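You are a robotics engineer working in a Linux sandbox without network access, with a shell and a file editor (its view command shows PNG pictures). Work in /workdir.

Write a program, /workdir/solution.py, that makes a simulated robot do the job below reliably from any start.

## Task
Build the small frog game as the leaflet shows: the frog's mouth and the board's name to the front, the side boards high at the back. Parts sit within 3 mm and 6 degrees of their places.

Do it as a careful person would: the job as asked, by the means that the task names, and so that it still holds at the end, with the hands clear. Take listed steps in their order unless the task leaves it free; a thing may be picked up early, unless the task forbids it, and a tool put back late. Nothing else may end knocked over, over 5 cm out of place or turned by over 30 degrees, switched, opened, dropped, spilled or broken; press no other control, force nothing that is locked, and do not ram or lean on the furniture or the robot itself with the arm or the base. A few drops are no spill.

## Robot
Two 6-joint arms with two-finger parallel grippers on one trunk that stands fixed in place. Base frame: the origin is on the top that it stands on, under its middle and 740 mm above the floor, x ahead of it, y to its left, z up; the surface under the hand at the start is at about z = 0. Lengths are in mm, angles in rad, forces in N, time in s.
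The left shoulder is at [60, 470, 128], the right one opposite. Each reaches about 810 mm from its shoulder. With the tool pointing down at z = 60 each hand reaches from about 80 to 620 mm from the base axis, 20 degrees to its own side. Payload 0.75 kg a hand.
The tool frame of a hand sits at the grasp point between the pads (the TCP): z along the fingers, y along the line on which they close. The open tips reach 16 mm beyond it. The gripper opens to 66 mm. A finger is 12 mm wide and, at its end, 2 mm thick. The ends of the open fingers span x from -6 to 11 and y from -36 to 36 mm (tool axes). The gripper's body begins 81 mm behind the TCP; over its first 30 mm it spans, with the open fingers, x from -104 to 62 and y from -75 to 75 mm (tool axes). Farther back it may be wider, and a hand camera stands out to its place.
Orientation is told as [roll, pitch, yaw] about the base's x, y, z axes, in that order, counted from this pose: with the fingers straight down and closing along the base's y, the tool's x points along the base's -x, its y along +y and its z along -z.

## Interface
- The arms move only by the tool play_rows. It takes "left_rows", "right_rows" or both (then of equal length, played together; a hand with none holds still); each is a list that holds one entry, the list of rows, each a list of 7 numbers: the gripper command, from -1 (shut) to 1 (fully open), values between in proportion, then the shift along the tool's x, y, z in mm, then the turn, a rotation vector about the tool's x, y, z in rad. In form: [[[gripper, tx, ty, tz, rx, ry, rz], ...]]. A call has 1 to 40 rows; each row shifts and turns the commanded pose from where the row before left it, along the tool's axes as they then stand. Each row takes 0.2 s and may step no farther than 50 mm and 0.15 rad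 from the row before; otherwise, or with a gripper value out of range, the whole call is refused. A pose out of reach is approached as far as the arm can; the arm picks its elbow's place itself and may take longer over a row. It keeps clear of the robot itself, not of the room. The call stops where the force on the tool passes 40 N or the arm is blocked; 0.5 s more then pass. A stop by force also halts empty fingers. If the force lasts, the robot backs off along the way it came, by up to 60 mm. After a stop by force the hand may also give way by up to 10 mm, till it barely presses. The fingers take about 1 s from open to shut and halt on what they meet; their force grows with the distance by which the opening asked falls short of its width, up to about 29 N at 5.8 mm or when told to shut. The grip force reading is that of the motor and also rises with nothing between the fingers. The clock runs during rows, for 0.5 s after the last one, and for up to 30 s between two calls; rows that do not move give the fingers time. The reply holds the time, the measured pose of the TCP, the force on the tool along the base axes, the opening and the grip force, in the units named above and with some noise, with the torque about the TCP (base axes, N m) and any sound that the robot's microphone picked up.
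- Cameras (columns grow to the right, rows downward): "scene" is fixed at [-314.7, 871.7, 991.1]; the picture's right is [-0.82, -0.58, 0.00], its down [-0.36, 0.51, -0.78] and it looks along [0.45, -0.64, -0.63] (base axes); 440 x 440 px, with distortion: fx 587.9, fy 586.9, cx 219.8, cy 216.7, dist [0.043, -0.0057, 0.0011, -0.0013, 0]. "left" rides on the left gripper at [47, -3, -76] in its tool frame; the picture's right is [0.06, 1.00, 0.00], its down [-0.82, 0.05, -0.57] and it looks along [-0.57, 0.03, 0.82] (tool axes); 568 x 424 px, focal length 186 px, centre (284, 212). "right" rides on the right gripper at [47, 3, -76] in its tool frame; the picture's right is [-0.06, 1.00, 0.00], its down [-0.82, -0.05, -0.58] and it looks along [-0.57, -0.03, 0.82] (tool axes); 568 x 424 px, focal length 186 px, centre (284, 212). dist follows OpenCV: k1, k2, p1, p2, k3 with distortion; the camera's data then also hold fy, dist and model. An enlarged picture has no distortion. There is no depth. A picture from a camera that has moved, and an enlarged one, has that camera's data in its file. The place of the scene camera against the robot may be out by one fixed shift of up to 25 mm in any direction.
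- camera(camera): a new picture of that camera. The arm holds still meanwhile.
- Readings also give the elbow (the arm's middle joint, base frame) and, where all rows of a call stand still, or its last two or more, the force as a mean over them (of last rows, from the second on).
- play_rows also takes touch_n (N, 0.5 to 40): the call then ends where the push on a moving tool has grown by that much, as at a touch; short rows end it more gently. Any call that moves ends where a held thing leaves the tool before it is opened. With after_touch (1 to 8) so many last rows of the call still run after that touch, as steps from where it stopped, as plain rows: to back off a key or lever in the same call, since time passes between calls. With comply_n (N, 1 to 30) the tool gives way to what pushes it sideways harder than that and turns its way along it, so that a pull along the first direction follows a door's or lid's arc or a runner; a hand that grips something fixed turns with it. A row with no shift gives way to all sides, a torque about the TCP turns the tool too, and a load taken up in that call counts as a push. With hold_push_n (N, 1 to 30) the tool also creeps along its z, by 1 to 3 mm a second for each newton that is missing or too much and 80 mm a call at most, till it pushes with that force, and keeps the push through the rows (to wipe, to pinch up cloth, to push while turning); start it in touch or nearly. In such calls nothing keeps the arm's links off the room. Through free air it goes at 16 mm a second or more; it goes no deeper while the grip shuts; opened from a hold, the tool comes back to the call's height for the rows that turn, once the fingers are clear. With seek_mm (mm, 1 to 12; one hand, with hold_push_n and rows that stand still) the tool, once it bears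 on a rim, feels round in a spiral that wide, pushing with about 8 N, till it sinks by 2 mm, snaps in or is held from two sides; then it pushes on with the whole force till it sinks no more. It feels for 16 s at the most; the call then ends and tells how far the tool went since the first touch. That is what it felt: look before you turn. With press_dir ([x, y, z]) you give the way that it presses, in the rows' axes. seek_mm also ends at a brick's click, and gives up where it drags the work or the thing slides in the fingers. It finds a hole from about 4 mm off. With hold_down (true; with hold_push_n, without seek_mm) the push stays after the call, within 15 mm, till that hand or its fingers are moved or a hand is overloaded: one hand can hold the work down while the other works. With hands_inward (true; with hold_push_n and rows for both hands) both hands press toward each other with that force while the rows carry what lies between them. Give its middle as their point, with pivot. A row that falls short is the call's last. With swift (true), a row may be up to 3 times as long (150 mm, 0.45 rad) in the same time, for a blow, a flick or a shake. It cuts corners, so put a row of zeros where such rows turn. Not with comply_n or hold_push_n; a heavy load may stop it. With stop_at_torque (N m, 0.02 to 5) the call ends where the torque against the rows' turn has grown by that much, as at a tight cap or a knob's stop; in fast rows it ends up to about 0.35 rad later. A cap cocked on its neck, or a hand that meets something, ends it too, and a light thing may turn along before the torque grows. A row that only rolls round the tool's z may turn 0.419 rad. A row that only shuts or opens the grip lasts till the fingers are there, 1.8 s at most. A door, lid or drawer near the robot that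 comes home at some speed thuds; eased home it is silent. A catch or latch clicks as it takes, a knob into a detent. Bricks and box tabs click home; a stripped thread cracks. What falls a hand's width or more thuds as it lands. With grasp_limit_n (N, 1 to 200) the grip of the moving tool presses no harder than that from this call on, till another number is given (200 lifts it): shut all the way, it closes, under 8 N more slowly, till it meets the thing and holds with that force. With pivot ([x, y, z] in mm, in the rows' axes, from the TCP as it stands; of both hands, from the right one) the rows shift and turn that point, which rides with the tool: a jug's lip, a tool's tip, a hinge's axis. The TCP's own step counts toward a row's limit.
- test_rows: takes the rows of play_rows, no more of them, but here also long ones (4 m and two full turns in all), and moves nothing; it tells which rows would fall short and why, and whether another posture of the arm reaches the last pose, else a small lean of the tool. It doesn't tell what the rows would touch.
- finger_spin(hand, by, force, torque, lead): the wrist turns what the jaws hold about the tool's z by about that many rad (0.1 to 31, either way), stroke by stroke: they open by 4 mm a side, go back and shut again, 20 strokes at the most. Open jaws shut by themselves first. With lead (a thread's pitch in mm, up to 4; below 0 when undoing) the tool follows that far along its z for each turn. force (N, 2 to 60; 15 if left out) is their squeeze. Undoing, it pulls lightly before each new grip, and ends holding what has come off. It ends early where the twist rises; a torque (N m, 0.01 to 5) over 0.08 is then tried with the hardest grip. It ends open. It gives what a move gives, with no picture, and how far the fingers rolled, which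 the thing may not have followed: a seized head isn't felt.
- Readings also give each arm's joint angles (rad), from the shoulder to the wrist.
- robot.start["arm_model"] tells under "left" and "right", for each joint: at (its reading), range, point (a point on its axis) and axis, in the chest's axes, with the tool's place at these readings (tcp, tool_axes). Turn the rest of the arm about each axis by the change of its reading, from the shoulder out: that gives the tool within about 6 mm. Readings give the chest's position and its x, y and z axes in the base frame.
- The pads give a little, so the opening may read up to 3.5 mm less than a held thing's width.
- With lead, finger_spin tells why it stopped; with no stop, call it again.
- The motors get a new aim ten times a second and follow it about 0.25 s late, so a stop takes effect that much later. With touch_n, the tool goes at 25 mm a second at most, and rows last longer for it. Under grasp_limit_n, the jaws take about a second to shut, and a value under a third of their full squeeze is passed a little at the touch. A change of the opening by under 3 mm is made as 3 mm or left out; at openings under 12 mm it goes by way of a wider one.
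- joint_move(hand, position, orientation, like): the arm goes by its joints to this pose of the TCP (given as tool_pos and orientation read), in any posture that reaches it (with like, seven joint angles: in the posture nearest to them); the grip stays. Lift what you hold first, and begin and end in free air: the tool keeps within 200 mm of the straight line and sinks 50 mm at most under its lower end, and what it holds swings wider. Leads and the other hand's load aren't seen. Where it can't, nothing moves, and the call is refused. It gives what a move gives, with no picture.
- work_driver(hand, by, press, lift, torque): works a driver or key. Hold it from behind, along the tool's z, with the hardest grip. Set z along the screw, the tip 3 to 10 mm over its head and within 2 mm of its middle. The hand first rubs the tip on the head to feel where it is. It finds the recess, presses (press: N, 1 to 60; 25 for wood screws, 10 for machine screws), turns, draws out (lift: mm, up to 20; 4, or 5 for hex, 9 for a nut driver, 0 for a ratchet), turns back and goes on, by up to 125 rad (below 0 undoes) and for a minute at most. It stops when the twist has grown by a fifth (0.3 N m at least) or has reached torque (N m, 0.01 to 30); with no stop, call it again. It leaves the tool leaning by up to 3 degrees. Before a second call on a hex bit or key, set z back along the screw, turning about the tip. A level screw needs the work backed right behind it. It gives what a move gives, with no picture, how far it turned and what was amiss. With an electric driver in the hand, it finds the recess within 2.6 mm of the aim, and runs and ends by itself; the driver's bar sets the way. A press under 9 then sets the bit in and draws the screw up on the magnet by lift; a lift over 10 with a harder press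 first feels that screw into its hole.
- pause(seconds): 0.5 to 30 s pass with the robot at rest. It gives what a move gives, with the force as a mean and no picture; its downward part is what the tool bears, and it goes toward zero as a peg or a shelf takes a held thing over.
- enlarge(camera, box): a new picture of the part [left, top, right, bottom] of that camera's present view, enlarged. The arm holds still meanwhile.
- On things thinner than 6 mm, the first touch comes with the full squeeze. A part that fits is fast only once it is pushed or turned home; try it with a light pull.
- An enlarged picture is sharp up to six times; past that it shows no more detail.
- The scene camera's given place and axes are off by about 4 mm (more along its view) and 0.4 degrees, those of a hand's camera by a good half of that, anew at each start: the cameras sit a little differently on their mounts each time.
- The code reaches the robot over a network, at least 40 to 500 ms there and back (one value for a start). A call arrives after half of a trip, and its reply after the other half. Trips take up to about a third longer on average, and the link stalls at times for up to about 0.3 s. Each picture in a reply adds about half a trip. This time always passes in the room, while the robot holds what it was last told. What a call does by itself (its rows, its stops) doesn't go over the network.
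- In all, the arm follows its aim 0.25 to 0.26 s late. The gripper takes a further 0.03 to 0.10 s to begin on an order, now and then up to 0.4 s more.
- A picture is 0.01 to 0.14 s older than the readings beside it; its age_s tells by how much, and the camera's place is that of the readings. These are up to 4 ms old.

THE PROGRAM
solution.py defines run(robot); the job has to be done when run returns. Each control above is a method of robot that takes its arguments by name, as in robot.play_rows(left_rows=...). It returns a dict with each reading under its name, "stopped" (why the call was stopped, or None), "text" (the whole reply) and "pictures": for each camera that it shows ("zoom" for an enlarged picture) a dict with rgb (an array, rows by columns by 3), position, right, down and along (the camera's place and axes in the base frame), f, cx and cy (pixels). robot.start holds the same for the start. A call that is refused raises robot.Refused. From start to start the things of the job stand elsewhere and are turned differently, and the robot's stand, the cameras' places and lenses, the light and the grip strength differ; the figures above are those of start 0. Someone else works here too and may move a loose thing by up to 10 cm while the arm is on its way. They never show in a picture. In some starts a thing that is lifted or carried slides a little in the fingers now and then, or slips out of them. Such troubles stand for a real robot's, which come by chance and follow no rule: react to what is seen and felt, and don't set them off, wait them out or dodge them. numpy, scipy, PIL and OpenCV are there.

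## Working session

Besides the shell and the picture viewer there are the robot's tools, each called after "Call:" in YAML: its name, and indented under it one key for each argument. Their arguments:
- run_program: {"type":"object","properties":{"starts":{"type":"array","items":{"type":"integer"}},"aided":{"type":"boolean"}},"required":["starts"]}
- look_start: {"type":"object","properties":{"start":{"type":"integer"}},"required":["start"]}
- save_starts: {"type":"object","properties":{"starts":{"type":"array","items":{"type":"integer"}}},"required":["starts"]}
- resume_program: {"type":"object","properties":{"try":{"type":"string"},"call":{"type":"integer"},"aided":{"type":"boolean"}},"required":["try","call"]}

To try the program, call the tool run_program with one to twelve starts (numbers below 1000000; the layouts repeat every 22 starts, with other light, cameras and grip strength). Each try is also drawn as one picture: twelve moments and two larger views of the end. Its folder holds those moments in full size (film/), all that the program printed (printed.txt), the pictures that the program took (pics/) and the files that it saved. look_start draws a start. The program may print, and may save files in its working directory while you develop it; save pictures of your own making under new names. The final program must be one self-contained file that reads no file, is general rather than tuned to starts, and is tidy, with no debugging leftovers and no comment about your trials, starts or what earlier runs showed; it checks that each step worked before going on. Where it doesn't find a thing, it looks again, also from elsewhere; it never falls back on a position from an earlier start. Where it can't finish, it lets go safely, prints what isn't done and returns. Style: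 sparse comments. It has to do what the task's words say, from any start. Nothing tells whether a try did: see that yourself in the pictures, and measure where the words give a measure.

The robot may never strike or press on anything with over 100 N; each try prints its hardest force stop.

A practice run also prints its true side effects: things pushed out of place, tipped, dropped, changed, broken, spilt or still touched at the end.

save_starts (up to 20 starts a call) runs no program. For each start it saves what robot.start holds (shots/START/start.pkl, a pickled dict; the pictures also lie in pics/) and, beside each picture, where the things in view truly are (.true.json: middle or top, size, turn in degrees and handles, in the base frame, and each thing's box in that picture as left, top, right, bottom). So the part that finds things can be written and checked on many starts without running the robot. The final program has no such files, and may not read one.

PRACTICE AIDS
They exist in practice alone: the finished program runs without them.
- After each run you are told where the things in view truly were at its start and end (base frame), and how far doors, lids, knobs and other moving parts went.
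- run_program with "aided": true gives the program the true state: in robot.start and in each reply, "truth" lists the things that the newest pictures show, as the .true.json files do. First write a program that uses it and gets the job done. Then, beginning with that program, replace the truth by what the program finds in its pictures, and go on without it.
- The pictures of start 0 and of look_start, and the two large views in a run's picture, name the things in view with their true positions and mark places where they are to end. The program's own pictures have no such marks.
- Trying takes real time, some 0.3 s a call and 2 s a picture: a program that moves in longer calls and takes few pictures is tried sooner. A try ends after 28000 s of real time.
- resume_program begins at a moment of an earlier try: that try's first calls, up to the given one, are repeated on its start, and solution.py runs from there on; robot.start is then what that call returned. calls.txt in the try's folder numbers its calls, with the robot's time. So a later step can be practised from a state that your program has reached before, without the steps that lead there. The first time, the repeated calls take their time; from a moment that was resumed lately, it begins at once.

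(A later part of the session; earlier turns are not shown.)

```bash
cd /workdir && ls && wc -l src/*.py && cat dev/build.sh && cat src/a_geometry.py src/e_arm.py
```

```text
dev
pics
runs
shots
solution.py
src
start0
   92 src/a_geometry.py
  107 src/b_shapes.py
  182 src/c_models.py
  228 src/d_vision.py
  296 src/e_arm.py
  313 src/f_plan.py
  181 src/g_sight.py
  198 src/h_survey.py
  337 src/i_work.py
 1934 total
#!/bin/bash
# usage: build.sh final | dev | aided
cd /workdir
python - "$@" <<'P'
import sys,glob
mode=sys.argv[1]
s='\n'.join(open(f).read() for f in sorted(glob.glob('src/*.py')))
if mode!='final': s+='\n'+open('dev/truth.py').read()+open('dev/hook.py').read()
if mode=='aided': s+=open('dev/aid.py').read()
for extra in sys.argv[2:]: s+=open(extra).read()
open('solution.py','w').write(s); compile(s,'solution.py','exec'); print(mode,s.count('\n'),'lines')
P
"""Builds the small frog game with two arms, guided by the hand cameras."""
import functools
import itertools
import re

import cv2
import numpy as np
from scipy.sparse.csgraph import dijkstra
from scipy.spatial import ConvexHull
from scipy.spatial.transform import Rotation

DEG = np.pi / 180
EX, EY, EZ = np.eye(3)
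DOWN = np.diag([-1.0, 1.0, -1.0])


# ---------------------------------------------------------------- geometry

def turn(vector):
    return cv2.Rodrigues(np.array(vector, float))[0]


def turn_vector(R):
    return Rotation.from_matrix(R[:3, :3]).as_rotvec()


def pose(R=None, p=(0, 0, 0)):
    T = np.eye(4)
    if R is not None:
        T[:3, :3] = R
    T[:3, 3] = p
    return T


def flat(x, y, z=0.0, yaw=0.0):
    return pose(turn(EZ * yaw), (x, y, z))


def inverse(T):
    return pose(T[:3, :3].T, -T[:3, :3].T @ T[:3, 3])


def apply(T, points):
    return np.asarray(points, float) @ T[:3, :3].T + T[:3, 3]


def shifted(T, offset):
    return pose(T[:3, :3], T[:3, 3] + offset)


def backed(T, distance):
    return shifted(T, -distance * T[:3, 2])


def step(v):
    return pose(turn(v[3:]), v[:3])


def difference(A, B):
    D = inverse(A) @ B
    return np.concatenate([D[:3, 3], turn_vector(D)])


def near(A, B, distance, angle):
    return np.linalg.norm(A[:3, 3] - B[:3, 3]) < distance and np.sum(A[:3, :3] * B[:3, :3]) > 1 + 2 * np.cos(angle)


def pivoted(T, R, point):
    return pose(R, point - R @ point) @ T


def adjoint(T):
    """Carries a small step in the frame T over to the frame that T is given in."""
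    R = T[:3, :3]
    return np.block([[R, np.cross(T[:3, 3], R.T).T], [np.zeros((3, 3)), R]])


def spread(*sigma):
    return np.diag(np.square(sigma))


def unit(v):
    return v / np.maximum(np.linalg.norm(v, axis=-1, keepdims=True), 1e-9)


def yaw_of(T):
    return np.arctan2(T[1, 0] - T[0, 1], T[0, 0] + T[1, 1])


def lean_of(T):
    return np.arccos(np.clip(T[2, 2], -1, 1))


# -------------------------------------------------------------------- arms

UPPER_ARM, ELBOW_BEND, FOREARM, HAND = 305.85, 0.1959, 300.0, 199.8
JOINT_LOW = np.array([-2.95, -1.7, 0.42, -2.9, 0.3, -2.95])
JOINT_HIGH = np.array([2.95, 1.17, 3.0, 2.9, 2.13, 2.95])
FULL_OPEN = 66.0


class Trouble(Exception):
    pass


class Stopped(Trouble):
    pass


class Unreachable(Trouble):
    pass


def links(shoulder, q):
    R = turn(EZ * q[0])
    upper = pose(R @ turn(EY * (q[1] + ELBOW_BEND)), shoulder)
    return upper, pose(R @ turn(EY * (q[1] + q[2])), apply(upper, EZ * UPPER_ARM))


def forward(shoulder, q):
    fore = links(shoulder, q)[1]
    R = fore[:3, :3] @ turn(EZ * q[3]) @ turn(EY * q[4]) @ turn(EZ * q[5])
    return pose(R, apply(fore, EZ * FOREARM) + R[:, 2] * HAND)


def joints(shoulder, T):
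    """The joint angles for a pose of the tool; past its reach the arm is stretched."""
    w = T[:3, 3] - T[:3, 2] * HAND - shoulder
    c = min(max((w @ w - UPPER_ARM ** 2 - FOREARM ** 2) / (2 * UPPER_ARM * FOREARM), -1), 1)
    bend = np.arccos(c)
    lift = np.arctan2(np.hypot(w[0], w[1]), w[2]) - np.arctan2(FOREARM * np.sin(bend), UPPER_ARM + FOREARM * c)
    swing = np.arctan2(w[1], w[0])
    M = (turn(EZ * swing) @ turn(EY * (lift + bend))).T @ T[:3, :3]
    return np.array([swing, lift - ELBOW_BEND, bend + ELBOW_BEND, np.arctan2(M[1, 2], M[0, 2]),
                     np.arctan2(np.hypot(M[0, 2], M[1, 2]), M[2, 2]), np.arctan2(M[2, 1], -M[2, 0])])


def shortfall(reply):
    return max(map(float, re.findall(r"short by (\d+)", reply["text"])), default=0)


def eased(n):
    t = np.arange(1, n + 1) / n
    return t if n < 4 else 0.5 * t + 0.25 * (1 - np.cos(np.pi * t))


def line(A, B, pace):
    d = difference(A, B)
    n = int(max(np.linalg.norm(d[:3]) / pace, np.linalg.norm(d[3:]) / 0.06)) + 1
    return [A @ step(d * t) for t in eased(n)]


class Friction:
    """Tracks, for each joint, how far the command must lead: a sag plus a play in the direction of travel."""

    def __init__(self):
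        self.state = np.array([[0, 0, 10, 0, -15, 0], [5, 11, 5, 2, 2, 4]]).T * 1e-3
        self.cov = np.array([spread(10e-3, 0.2 * play) for play in self.state[:, 1]])
        self.noise = np.array([1.2, 1.5, 2.5, 2.5, 3.5, 2]) * 1e-3

    def lead(self, way):
        return self.state[:, 0] + self.state[:, 1] * way

    def unsettle(self, amount):
        self.cov[:, 0, 0] += amount ** 2

    def learn(self, lead, way):
        if np.abs(lead).max() > 0.12:
            return
        for j in np.flatnonzero(way):
            h = np.array([1, way[j]])
            gain = self.cov[j] @ h / (h @ self.cov[j] @ h + self.noise[j] ** 2)
            self.state[j] += gain * (lead[j] - h @ self.state[j])
            self.cov[j] -= np.outer(gain, h @ self.cov[j])
        self.state = np.clip(self.state, (-0.08, 0), (0.08, 0.025))


class Arm:
    """An arm and its camera. Its poses are true ones: the readings, corrected by what calibration has found."""

    # Joint offsets, the camera's seat, the shoulder's seat, the bending of shoulder and elbow, and a local rest.
    UNKNOWN = np.array([0.02] * 3 + [0.04] * 3 + [1.8] * 3 + [0.004] * 3 + [2] * 3 + [0.004] * 4
                       + [0.45] * 3 + [0.002] * 3)

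    def __init__(self, robot, side):
        self.robot, self.side = robot, side
        start = robot.start
        self.shoulder = np.add(start["chest position"], start["arm_model"][side]["point"][1])
        self.keep_out = Room([(KEEP_OUT, flat(*self.shoulder[:2]))])
        self.error = np.zeros(len(self.UNKNOWN))
        self.friction = Friction()
        self.opening = FULL_OPEN
        self.take(start)
        self.first_view = View.of(start["pictures"][side])
        self.mount = inverse(self.read) @ self.first_view.T
        self.command = pose(DOWN, self.read[:3, 3])
        self.home = pose(DOWN, (*(self.shoulder[:2] + (230, 0)), 270))

    def take(self, reply):
        R = Rotation.from_euler("xyz", reply[self.side + "_orientation"]).as_matrix() @ DOWN
        self.read = pose(R, reply[self.side + "_tool_pos"])
        self.width = reply[self.side + "_grip_width"]

    @property
    def q(self):
        return joints(self.shoulder, self.read)

    @property
    def T(self):
        return self.true_pose(self.q, self.error)

    def true_pose(self, q, error):
        upper, fore = np.sin(q[1] + ELBOW_BEND), np.sin(q[1] + q[2])
        bending = [0, error[17] * (upper + 0.7 * fore), error[18] * fore, 0, 0, 0]
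        seat = pose(turn([error[15], error[16], 0]), self.shoulder + error[12:15])
        return seat @ forward(np.zeros(3), q + error[:6] + bending) @ step(error[19:])

    def lens(self, error=None):
        return self.mount @ step((self.error if error is None else error)[6:12])

    def solve(self, T):
        goal = joints(self.shoulder, T)
        q = goal - self.error[:6]
        for _ in range(2):
            q = q + (goal - joints(self.shoulder, self.true_pose(q, self.error)) + np.pi) % (2 * np.pi) - np.pi
        return q

    def slack(self, T):
        """The least room to a joint's end, in rad; negative when out of reach."""
        q = joints(self.shoulder, T)
        return min((q - JOINT_LOW).min(), (JOINT_HIGH - q).min())

    def leeway(self, T, gripper):
        """The hand's distance from the zone round its foot that the robot, going by its readings, keeps it out of."""
        if self.keep_out.clearance(gripper, T, 40, table=False) == 40:
            return 40
        return self.keep_out.clearance(gripper, forward(self.shoulder, self.solve(T)), 40, table=False)

    def bodies(self, T=None, width=None):
        T = self.T if T is None else T
        upper, fore = links(self.shoulder, joints(self.shoulder, T))
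        return [(hand(2 * round((self.width if width is None else width) / 2)), T), (LINK, fore), (LINK, upper)]

    def in_view(self):
        """The hand as it hides things from its own camera."""
        return hand(2 * round(self.width / 2), False), self.T, 1

    def rows(self, commands):
        rows, last = [], self.command
        grip = float(np.clip(2 * self.opening / FULL_OPEN - 1, -1, 1))
        for T in commands:
            d = difference(last, T)
            n = int(max(np.linalg.norm(d[:3]) / 48, np.linalg.norm(d[3:]) / 0.145)) + 1
            for k in range(n):
                rows.append([grip, *map(float, turn(d[3:] * k / n).T @ d[:3] / n), *map(float, d[3:] / n)])
            last = T
        return rows

    def reaches(self, T):
        """Tells whether the robot's own rule for keeping clear of itself lets the tool go straight to T."""
        rows = self.rows([forward(self.shoulder, self.solve(T))])
        return shortfall(self.robot.test_rows(**{self.side + "_rows": [rows[:40]]})) < 3

    def play(self, commands):
        """Tells whether the last command was in reach."""
        rows = self.rows(commands)
        for i in range(0, len(rows), 40):
            reply = self.robot.play_rows(**{self.side + "_rows": [rows[i:i + 40]]})
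            self.take(reply)
            if reply["stopped"]:
                self.command = self.read
                self.friction.unsettle(0.01)
                raise Stopped(reply["stopped"])
        self.command = commands[-1]
        return shortfall(reply) < 1

    def follow(self, poses, free=True):
        """Takes the tool through these poses, one a row; free tells that it touches nothing."""
        last = start = self.q
        way, commands = np.zeros(6), []
        for T in poses:
            q = self.solve(T)
            moved = np.abs(q - last) > 0.001
            way, last = np.where(moved, np.sign(q - last), way), np.where(moved, q, last)
            commands.append(forward(self.shoulder, q + self.friction.lead(way)))
        if self.play(commands) and free:
            self.friction.unsettle(0.0012 + 0.008 * min(np.abs(last - start).max(), 1))
            self.friction.learn(joints(self.shoulder, self.command) - self.q, way)

    def line(self, T, pace=12.0, free=True):
        self.follow(line(self.T, T, pace), free)

    def settle(self, T, tolerance, points=((0, 0, 0),), tries=5, free=True):
        """Corrects till these points of the tool's frame are that near their places; tells how near they came."""
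        for left in range(tries, -1, -1):
            off = apply(T, points) - apply(self.T, points)
            miss = max(np.hypot(off[:, 0], off[:, 1]).max(), np.abs(off[:, 2]).max() / 2.5,
                       np.abs(difference(self.T, T)[3:]).max() * 50)
            if miss < tolerance or not left:
                return miss
            self.follow(line(self.T, T, 6) + [T], free)

    def relax(self):
        self.play([forward(self.shoulder, self.q + self.friction.lead(0))] * 2)

    def grip(self, opening):
        self.opening = opening
        self.play([self.command])

    def look(self, box=None):
        if box is None:
            view = View.of(self.robot.camera(camera=self.side)["pictures"][self.side])
        else:
            view = View.of(self.robot.enlarge(camera=self.side, box=[float(v) for v in box])["pictures"]["zoom"])
        self.read = view.T @ inverse(self.mount)
        view.T = self.T @ self.lens()
        return view

    def look_at(self, points, border):
        """A picture enlarged on these points, with a border of that many mm."""
        whole = self.first_view
        P = apply(inverse(self.T @ self.lens()), points)
        depth = np.maximum(P[:, 2:], 20)
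        uv = np.clip(P[:, :2] / depth * whole.f + whole.centre, 0, whole.size)
        part = np.clip(((np.ptp(uv, axis=0) + 2 * border * whole.f / depth.mean()) / whole.size).max(), 1 / 4, 1)
        corner = np.clip((uv.min(0) + uv.max(0) - whole.size * part) / 2, 0, whole.size * (1 - part))
        return self.look() if part > 0.9 else self.look([*corner, *(corner + whole.size * part)])


class Calibration:
    """A Kalman filter over the box's place and both arms' unknowns, fed with sightings of the box."""

    def __init__(self, arms):
        self.columns = {arm: 3 + i * len(Arm.UNKNOWN) + np.arange(len(Arm.UNKNOWN)) for i, arm in enumerate(arms)}
        self.place = np.zeros(3)
        self.cov = spread(1, 1, 1, *np.tile(Arm.UNKNOWN, len(arms)))

    @property
    def T(self):
        return flat(self.place[0], self.place[1], BOX_TOP, self.place[2])

    def forget(self, columns, sigma):
        self.cov[columns], self.cov[:, columns] = 0, 0
        self.cov[np.ix_(columns, columns)] = spread(*sigma)

    def put_box(self, T):
        self.place = np.array([T[0, 3], T[1, 3], yaw_of(T)])
        self.forget([0, 1, 2], (20, 20, 0.1))

    def nudge_box(self):
        self.cov[:3, :3] += spread(0.4, 0.4, 0.002)

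    def leave(self, arm):
        arm.error[-6:] = 0
        self.forget(self.columns[arm][-6:], Arm.UNKNOWN[-6:])

    def linearise(self, arm, seen):
        """The sighting's departure from what is expected, and how that hangs on the unknowns."""
        q = arm.q

        def departure(x):
            camera = arm.true_pose(q, x[3:]) @ arm.lens(x[3:])
            return difference(inverse(camera) @ flat(x[0], x[1], BOX_TOP, x[2]), seen)

        x = np.concatenate([self.place, arm.error])
        off, J = departure(x), np.zeros((6, len(self.cov)))
        for column, dx in zip([0, 1, 2, *self.columns[arm]], np.eye(len(x)) * 1e-5):
            J[:, column] = (off - departure(x + dx)) / 1e-5
        return off, J

    def doubt(self, arm):
        """The covariance of the box's pose as this arm's camera would see it."""
        _, J = self.linearise(arm, inverse(arm.T @ arm.lens()) @ self.T)
        return J @ self.cov @ J.T

    def update(self, arm, seen, cov):
        """seen: the box in the camera's frame. Tells whether it agrees with the earlier sightings."""
        off, J = self.linearise(arm, seen)
        S = J @ self.cov @ J.T + 2 * cov + spread(0.15, 0.15, 0.15, 0.0007, 0.0007, 0.0007)
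        if off @ np.linalg.solve(S, off) > 60:
            return False
        gain = self.cov @ J.T @ np.linalg.inv(S)
        change = gain @ off
        self.cov -= gain @ S @ gain.T
        self.place += change[:3]
        for each, columns in self.columns.items():
            each.error += change[columns]
        return True
```

```bash
cd /workdir && cat src/i_work.py
```

```text
# -------------------------------------------------------------------- work

PATIENCE = 20
STRAIGHT = np.array([1.6] * 3 + [4.7 * DEG] * 3)
PROP_LEAN = 8.8 * DEG  # the fingers taper by 6 degrees


def holding(arm, width):
    return 0.35 * width < arm.width < width + 4


class Builder(Surveyor):
    """Takes the parts to their seats."""

    def __init__(self, robot):
        super().__init__(robot)
        self.surveyed, self.box_lost, self.aim = False, False, None
        self.inspected, self.squared = [], []

    def check_box(self, arm):
        if not self.sight_box(arm):
            self.box_lost = True
            raise Trouble("the box isn't where it was")

    def enter(self, arm, T):
        """Takes the open fingers round a part, to the tool pose T."""
        if not arm.reaches(T):
            raise Trouble("that grasp is too near the robot")
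        before = backed(T, 45)
        arm.line(before)
        arm.settle(before, 2, tries=3)
        arm.follow(line(before, T, 6))
        if arm.settle(T, 1.5, tries=4) > 3.5:
            raise Trouble("the hand doesn't get round the part")

    def take(self, arm, part, grasp):
        self.enter(arm, part.T @ grasp.T)
        off = difference(arm.T, part.T @ grasp.T) * (1, 0, 1, 0, 1, 0)
        arm.grip(0)
        if not holding(arm, grasp.width):
            self.let_go(arm, grasp.opening)
            raise Trouble(f"the {part.kind.name} was missed")
        part.carrier, part.local, part.grasp = arm, step(off) @ inverse(grasp.T), grasp

    def let_go(self, arm, opening):
        arm.relax()
        arm.grip(min(opening, FULL_OPEN))
        arm.friction.unsettle(0.005)
        arm.line(backed(arm.T, APPROACH), 8)

    def pick(self, part, route):
        arm, grasp, planned = route.arm, route.grasp, part.T
        self.aim = arm, planned @ grasp.T
        self.rest(self.partner(arm))
        arm.opening = grasp.opening
        self.travel(arm, backed(planned @ grasp.T, APPROACH))
        if part.carrier is self.box:
            self.sight_box(arm)
        if not self.sight_standing(arm, part):
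            self.lose(part)
            raise Trouble(f"the {part.kind.name} isn't where it was")
        room = self.room(part)
        if not near(part.T, planned, 25, 0.3) or self.strain(arm, room, part.T @ grasp.T, grasp.opening, 30, False) == np.inf:
            raise Trouble(f"the {part.kind.name} has moved")
        self.take(arm, part, grasp)
        arm.friction.unsettle(0.008)
        rise = next((h for h in (80, 55) if self.strain(arm, room, arm.T, part.width, h, False) < np.inf), 30)
        arm.line(shifted(arm.T, rise * (part.T[:3, 2] if part.kind in BOARDS else EZ)), 8)

    def hand_over(self, board, route):
        giver, taker, grasp = route.arm, route.taker.arm, route.taker.grasp
        self.aim = giver, route.goal @ inverse(board.local)
        self.rest(taker)
        self.travel(*self.aim)
        self.face(taker, board)
        if not self.sight_held(taker, board):
            raise Trouble("the board isn't seen in the hand")
        T = board.T @ grasp.T
        if (self.strain(taker, self.room(board), T, grasp.opening, 0, False) == np.inf
                or min(self.clearance(taker, Room(giver.bodies()), backed(T, d), 30) for d in (0, APPROACH)) < 12):
            raise Trouble("the board has shifted in the hand")
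        self.aim = taker, T
        taker.opening = grasp.opening
        self.travel(taker, backed(T, APPROACH))
        self.take(taker, board, grasp)
        self.let_go(giver, grasp.opening)
        self.rest(giver)

    def set_down(self, arm, part, goal):
        """Lowers the part onto a plain surface; tells whether it got there, give or take a slide in the fingers."""
        for height in (10, 3, -4):
            arm.line(shifted(goal, height * EZ) @ inverse(part.local), 4, free=False)
            if (part.T - goal)[2, 3] > height + 7:
                break
        return (part.T - goal)[2, 3] < 25

    def lower(self, arm, part, goal, watcher=None):
        """Lowers the part onto its seat, circling lightly where it catches; tells whether it went all the way."""
        centre, lever, depth = np.zeros(2), 4 * max(part.kind.ends[1, 0], 60), part.kind.depth

        def tool(height, x=0.0, y=0.0, yaw=0.0):
            return goal @ flat(centre[0] + x, centre[1] + y, height, yaw) @ inverse(part.local)

        def circle(top, bottom, radius):
            angles = np.arange(1, 25) * np.pi / 4
            arm.follow([tool(z, r * np.cos(a), r * np.sin(a), r * np.sin(0.6 * a) / lever) for z, a, r in
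                        zip(np.linspace(top, bottom, 24), angles, radius * np.sin(angles / 6))], free=False)

        arm.follow(line(arm.T, tool(depth + 3), 4))
        arm.settle(tool(depth + 3), 1, apply(part.local, part.kind.ends), tries=2)
        last, rounds = depth + 3, [(3, 0), (4, 1.5), (5, 3), (6, 4), (7, 4), (5, 4.5), (8, 4.5)]
        for stage in [*np.arange(depth - 7, 1, -12), -4]:
            if watcher and last > depth:
                # A board that catches turns in the fingers instead of stopping them, so it circles all the way in.
                circle(depth + 1, depth - 4, 3)
                circle(depth - 4, depth - 10, 4)
            else:
                arm.follow(line(tool(last), tool(stage), 3), free=False)
            while (off := difference(goal, part.T))[2] > max(stage, 0) + (2.5 if last > depth else 4):
                if not rounds:
                    return False
                centre -= 0.6 * np.clip(off[:2], -3, 3)
                radius, push = rounds.pop(0)
                height = max(stage, off[2] - 8) - push
                circle(height, height, radius)
            if watcher and stage == depth - 19 and self.tipped(watcher, part):
                return False
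            last = stage
        return True

    def place(self, part, route):
        arm, kind, seating = route.arm, part.kind, route.seat is not None
        depth = kind.depth * seating
        seat = inverse(self.box.T) @ route.goal
        on_box = route.goal[2, 3] > BOX_TOP - 1

        def hover(height):
            return shifted(self.box.T @ seat, height * EZ) @ inverse(part.local)

        self.aim = arm, hover(0)
        watcher = self.partner(arm) if kind in BOARDS else arm
        self.rest(self.partner(arm))
        self.travel(arm, hover(depth + HOVER))
        self.box.nudge_box()
        if watcher is not arm:
            self.face(watcher, part)
        watched = watcher is not arm and self.sight_box(watcher)
        for looks in range(4):
            if on_box:
                (self.sight_box if watched else self.check_box)(arm)
            if not self.sight_held(watcher, part) and seating:
                raise Trouble(f"the {kind.name} isn't seen in the hand")
            if looks and near(arm.T, hover(depth + 10), 9, 0.05):
                break
            if not near(arm.T, hover(depth + 10), 70, 0.15) or self.strain(
                    arm, self.room(part), hover(0), part.width + 12, depth + 10, False) == np.inf:
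                self.aim = None
                raise Trouble(f"the {kind.name} has shifted in the hand")
            arm.settle(hover(depth + 10), 2, tries=2)
        if not arm.reaches(hover(0)):
            raise Trouble("that place is too near the robot")
        try:
            goal = self.box.T @ seat
            down = self.lower(arm, part, goal, None if watcher is arm else watcher) if seating else self.set_down(arm, part, goal)
        except Stopped:
            down = False
        if not down:
            rise = route.goal[2, 3] + depth + 10 - apply(part.T, kind.bulk.corners)[:, 2].min()
            arm.follow(line(arm.T, shifted(arm.T, rise * EZ), 5), free=False)
            raise Trouble(f"the {kind.name} won't go in")
        part.put(self.box.T @ seat, self.box if on_box else None)
        part.seat = route.seat
        self.let_go(arm, part.width + 12)
        if seating:
            self.trim(part, 0 if kind is WHEEL else 3, watcher)
        elif lean_of(route.goal) > 0.05:
            self.lose(part)

    def trim(self, part, tries, arm=None):
        """Checks a seated part and sets it straight, till it is or that many tries have gone on it."""
        while (out := np.abs(off := self.inspect(part, arm)) > STRAIGHT).any() and self.squared.count(part) < tries:
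            self.squared.append(part)
            arm = self.square(part, off) if out[0] or out[5] else arm
            arm = self.prop(part) if part.kind is WHEEL else arm

    def inspect(self, part, arm=None):
        """Looks, from up to three sides, whether the part is on its seat, and tells how it lies in its play there."""
        kind, middle, fits = part.kind, pose(p=part.kind.shape.middle), []
        for slant in (None, 0.4, -0.4)[arm is None:]:
            arm = arm if slant is None else self.close_look(kind, part.T, slant, part)
            if arm and self.sight_box(arm):
                rounds = [[part.moved(a * kind.play) for a in ((0, 0.15, -0.15) if kind.play.any() else (0,))],
                          [shifted(part.T, z * EZ) for z in np.arange(4, kind.depth + 4, 6)]]
                fits.append(self.sight([arm], part, [(r, GROOVED if kind in BOARDS else SEATED) for r in rounds], 12))
                off = difference(part.T @ middle, fits[-1].T @ middle)
                seen = fits[-1].share > (0.35 if kind in BOARDS else 0.5)
                if seen and near(step(off * (1, 1, 1, *(1 - kind.play[3:]))), np.eye(4), 6, 6 * DEG):
                    return off * kind.play
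        if len(fits) < 2:
            return np.zeros(6)
        fit = max(fits, key=lambda f: f.merit)
        if fit.share > 0.55:
            part.put(fit.T, self.box)
            part.seat = None
        else:
            self.lose(part)
        raise Trouble(f"the {kind.name} doesn't sit right")

    def approach(self, part, route):
        """Takes the open fingers round a seated part; returns the arm and its pose."""
        if route is None:
            raise Trouble(f"no way to set the {part.kind.name} straight")
        arm, T = self.aim = route.arm, route.goal @ route.grasp.T
        on_box = inverse(self.box.T) @ T
        self.rest(self.partner(arm))
        arm.opening = route.grasp.width + 12
        self.travel(arm, backed(T, APPROACH))
        self.check_box(arm)
        self.enter(arm, self.box.T @ on_box)
        return arm, self.box.T @ on_box

    def square(self, part, off):
        """Grips a part that is off in its seat's play, and takes it to the middle."""
        arm, _ = self.approach(part, cheapest(self.holds(part.kind.twists, part.moved(off), self.room(part), 0, False, True)))
        opening = arm.opening
        arm.grip(0)
        arm.settle(part.T @ inverse(part.moved(off)) @ arm.T, 0.8, tries=2, free=False)
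        self.let_go(arm, opening)
        return arm

    def prop(self, wheel):
        """Pushes the wheel upright with the flat of a finger, and its axle to the side of the slot, where it can't roll."""
        room, pushes = self.room(wheel), {}
        for sign in (1, -1):
            push = 11 * sign * np.cross(wheel.T[:3, 0], EZ)
            for route in self.holds(WHEEL.twists, wheel.moved(np.eye(6)[3] * sign * PROP_LEAN), room, 0, False, True):
                if self.clearance(route.arm, room, shifted(route.goal @ route.grasp.T, push), 44) > 1:
                    pushes[route] = push
        route = cheapest(pushes)
        arm, T = self.approach(wheel, route)
        arm.line(shifted(T, pushes[route]), 1.5, free=False)
        arm.grip(50)
        arm.line(T, 3, free=False)
        arm.line(backed(T, APPROACH), 8)
        return arm

    def free_seats(self):
        steps = [(kind, [s for s in seats if not any(t.seat is s for t in self.things)]) for kind, seats in STEPS]
        return [(kind, seats) for kind, seats in steps if seats]

    def advance(self):
        """Does the next thing that is due; tells whether the job is done."""
        due, unchecked = self.free_seats(), [t for t in self.things if t.seat is not None and t not in self.inspected]
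        if not self.surveyed:
            self.survey()
            self.surveyed = True
        elif self.box_lost:
            self.find_box()
            self.box_lost = False
        elif self.lost is not None:
            self.scan()
        elif due:
            kind, seats = due[0]
            parts = [t for t in self.loose() if t.kind is kind]
            if not parts:
                self.lost = self.box.T[:3, 3]
                return False
            self.unseen = [item for item in self.unseen if item[0] is not LOW_THINGS]
            route, part = self.next_move(kind, seats) or (None, parts[0])
            if route is None:
                if not any(map(self.load, self.arms)):
                    self.lose(part)
                raise Trouble(f"no way to bring the {kind.name} to its seat")
            if part.carrier not in self.arms:
                self.pick(part, route)
            (self.hand_over if route.taker else self.place)(part, route)
        else:
            for part in sorted(unchecked, key=lambda t: t.kind is WHEEL):
                self.trim(part, 6)
                self.inspected.append(part)
            for arm in self.arms:
                self.rest(arm)
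            return True
        return False

    def recover(self):
        """Notes what has left a hand, and draws an empty hand back from what it's close to."""
        for arm in self.arms:
            part = self.load(arm)
            arm.relax()
            if part and not holding(arm, part.width):
                print(f"the {part.kind.name} has slipped out of the hand")
                self.lose(part)
            if not self.load(arm):
                arm.grip(FULL_OPEN if part else max(arm.opening, min(arm.width + 12, FULL_OPEN)))
                if self.clearance(arm, self.room(), arm.T, arm.width) < 12 and arm.slack(backed(arm.T, 55)) > 0:
                    arm.line(backed(arm.T, 55), 8)

    def put_down(self, arm):
        part = self.load(arm)
        if part:
            room = self.room(part)
            T = next(T for poses in self.stops(part, room) for T in poses
                     if self.strain(arm, room, T @ inverse(part.local), part.width + 12, HOVER, False) < np.inf)
            self.travel(arm, shifted(T @ inverse(part.local), HOVER * EZ))
            self.set_down(arm, part, T)
            part.put(T)
            self.let_go(arm, part.width + 12)
        self.rest(arm)

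    def attempt(self, action, *arguments):
        self.aim = None
        try:
            return action(*arguments)
        except (Trouble, StopIteration, self.arms[0].robot.Refused) as trouble:
            print(trouble)
            self.failures += [self.aim] if self.aim else []
            if action != self.recover:
                self.attempt(self.recover)
            return False

    def build(self):
        most, tries = 0, 0
        while tries < PATIENCE and self.vain_scans < 4:
            if self.attempt(self.advance):
                print("the frog game is built")
                return
            seated = sum(t.seat is not None for t in self.things)
            most, tries = max(most, seated), 0 if seated > most else tries + 1
        for arm in self.arms:
            self.attempt(self.put_down, arm)
        print("not in place:", ", ".join(f"{len(seats)} x {kind.name}" for kind, seats in self.free_seats()) or "unchecked")


def run(robot):
    Builder(robot).build()
```

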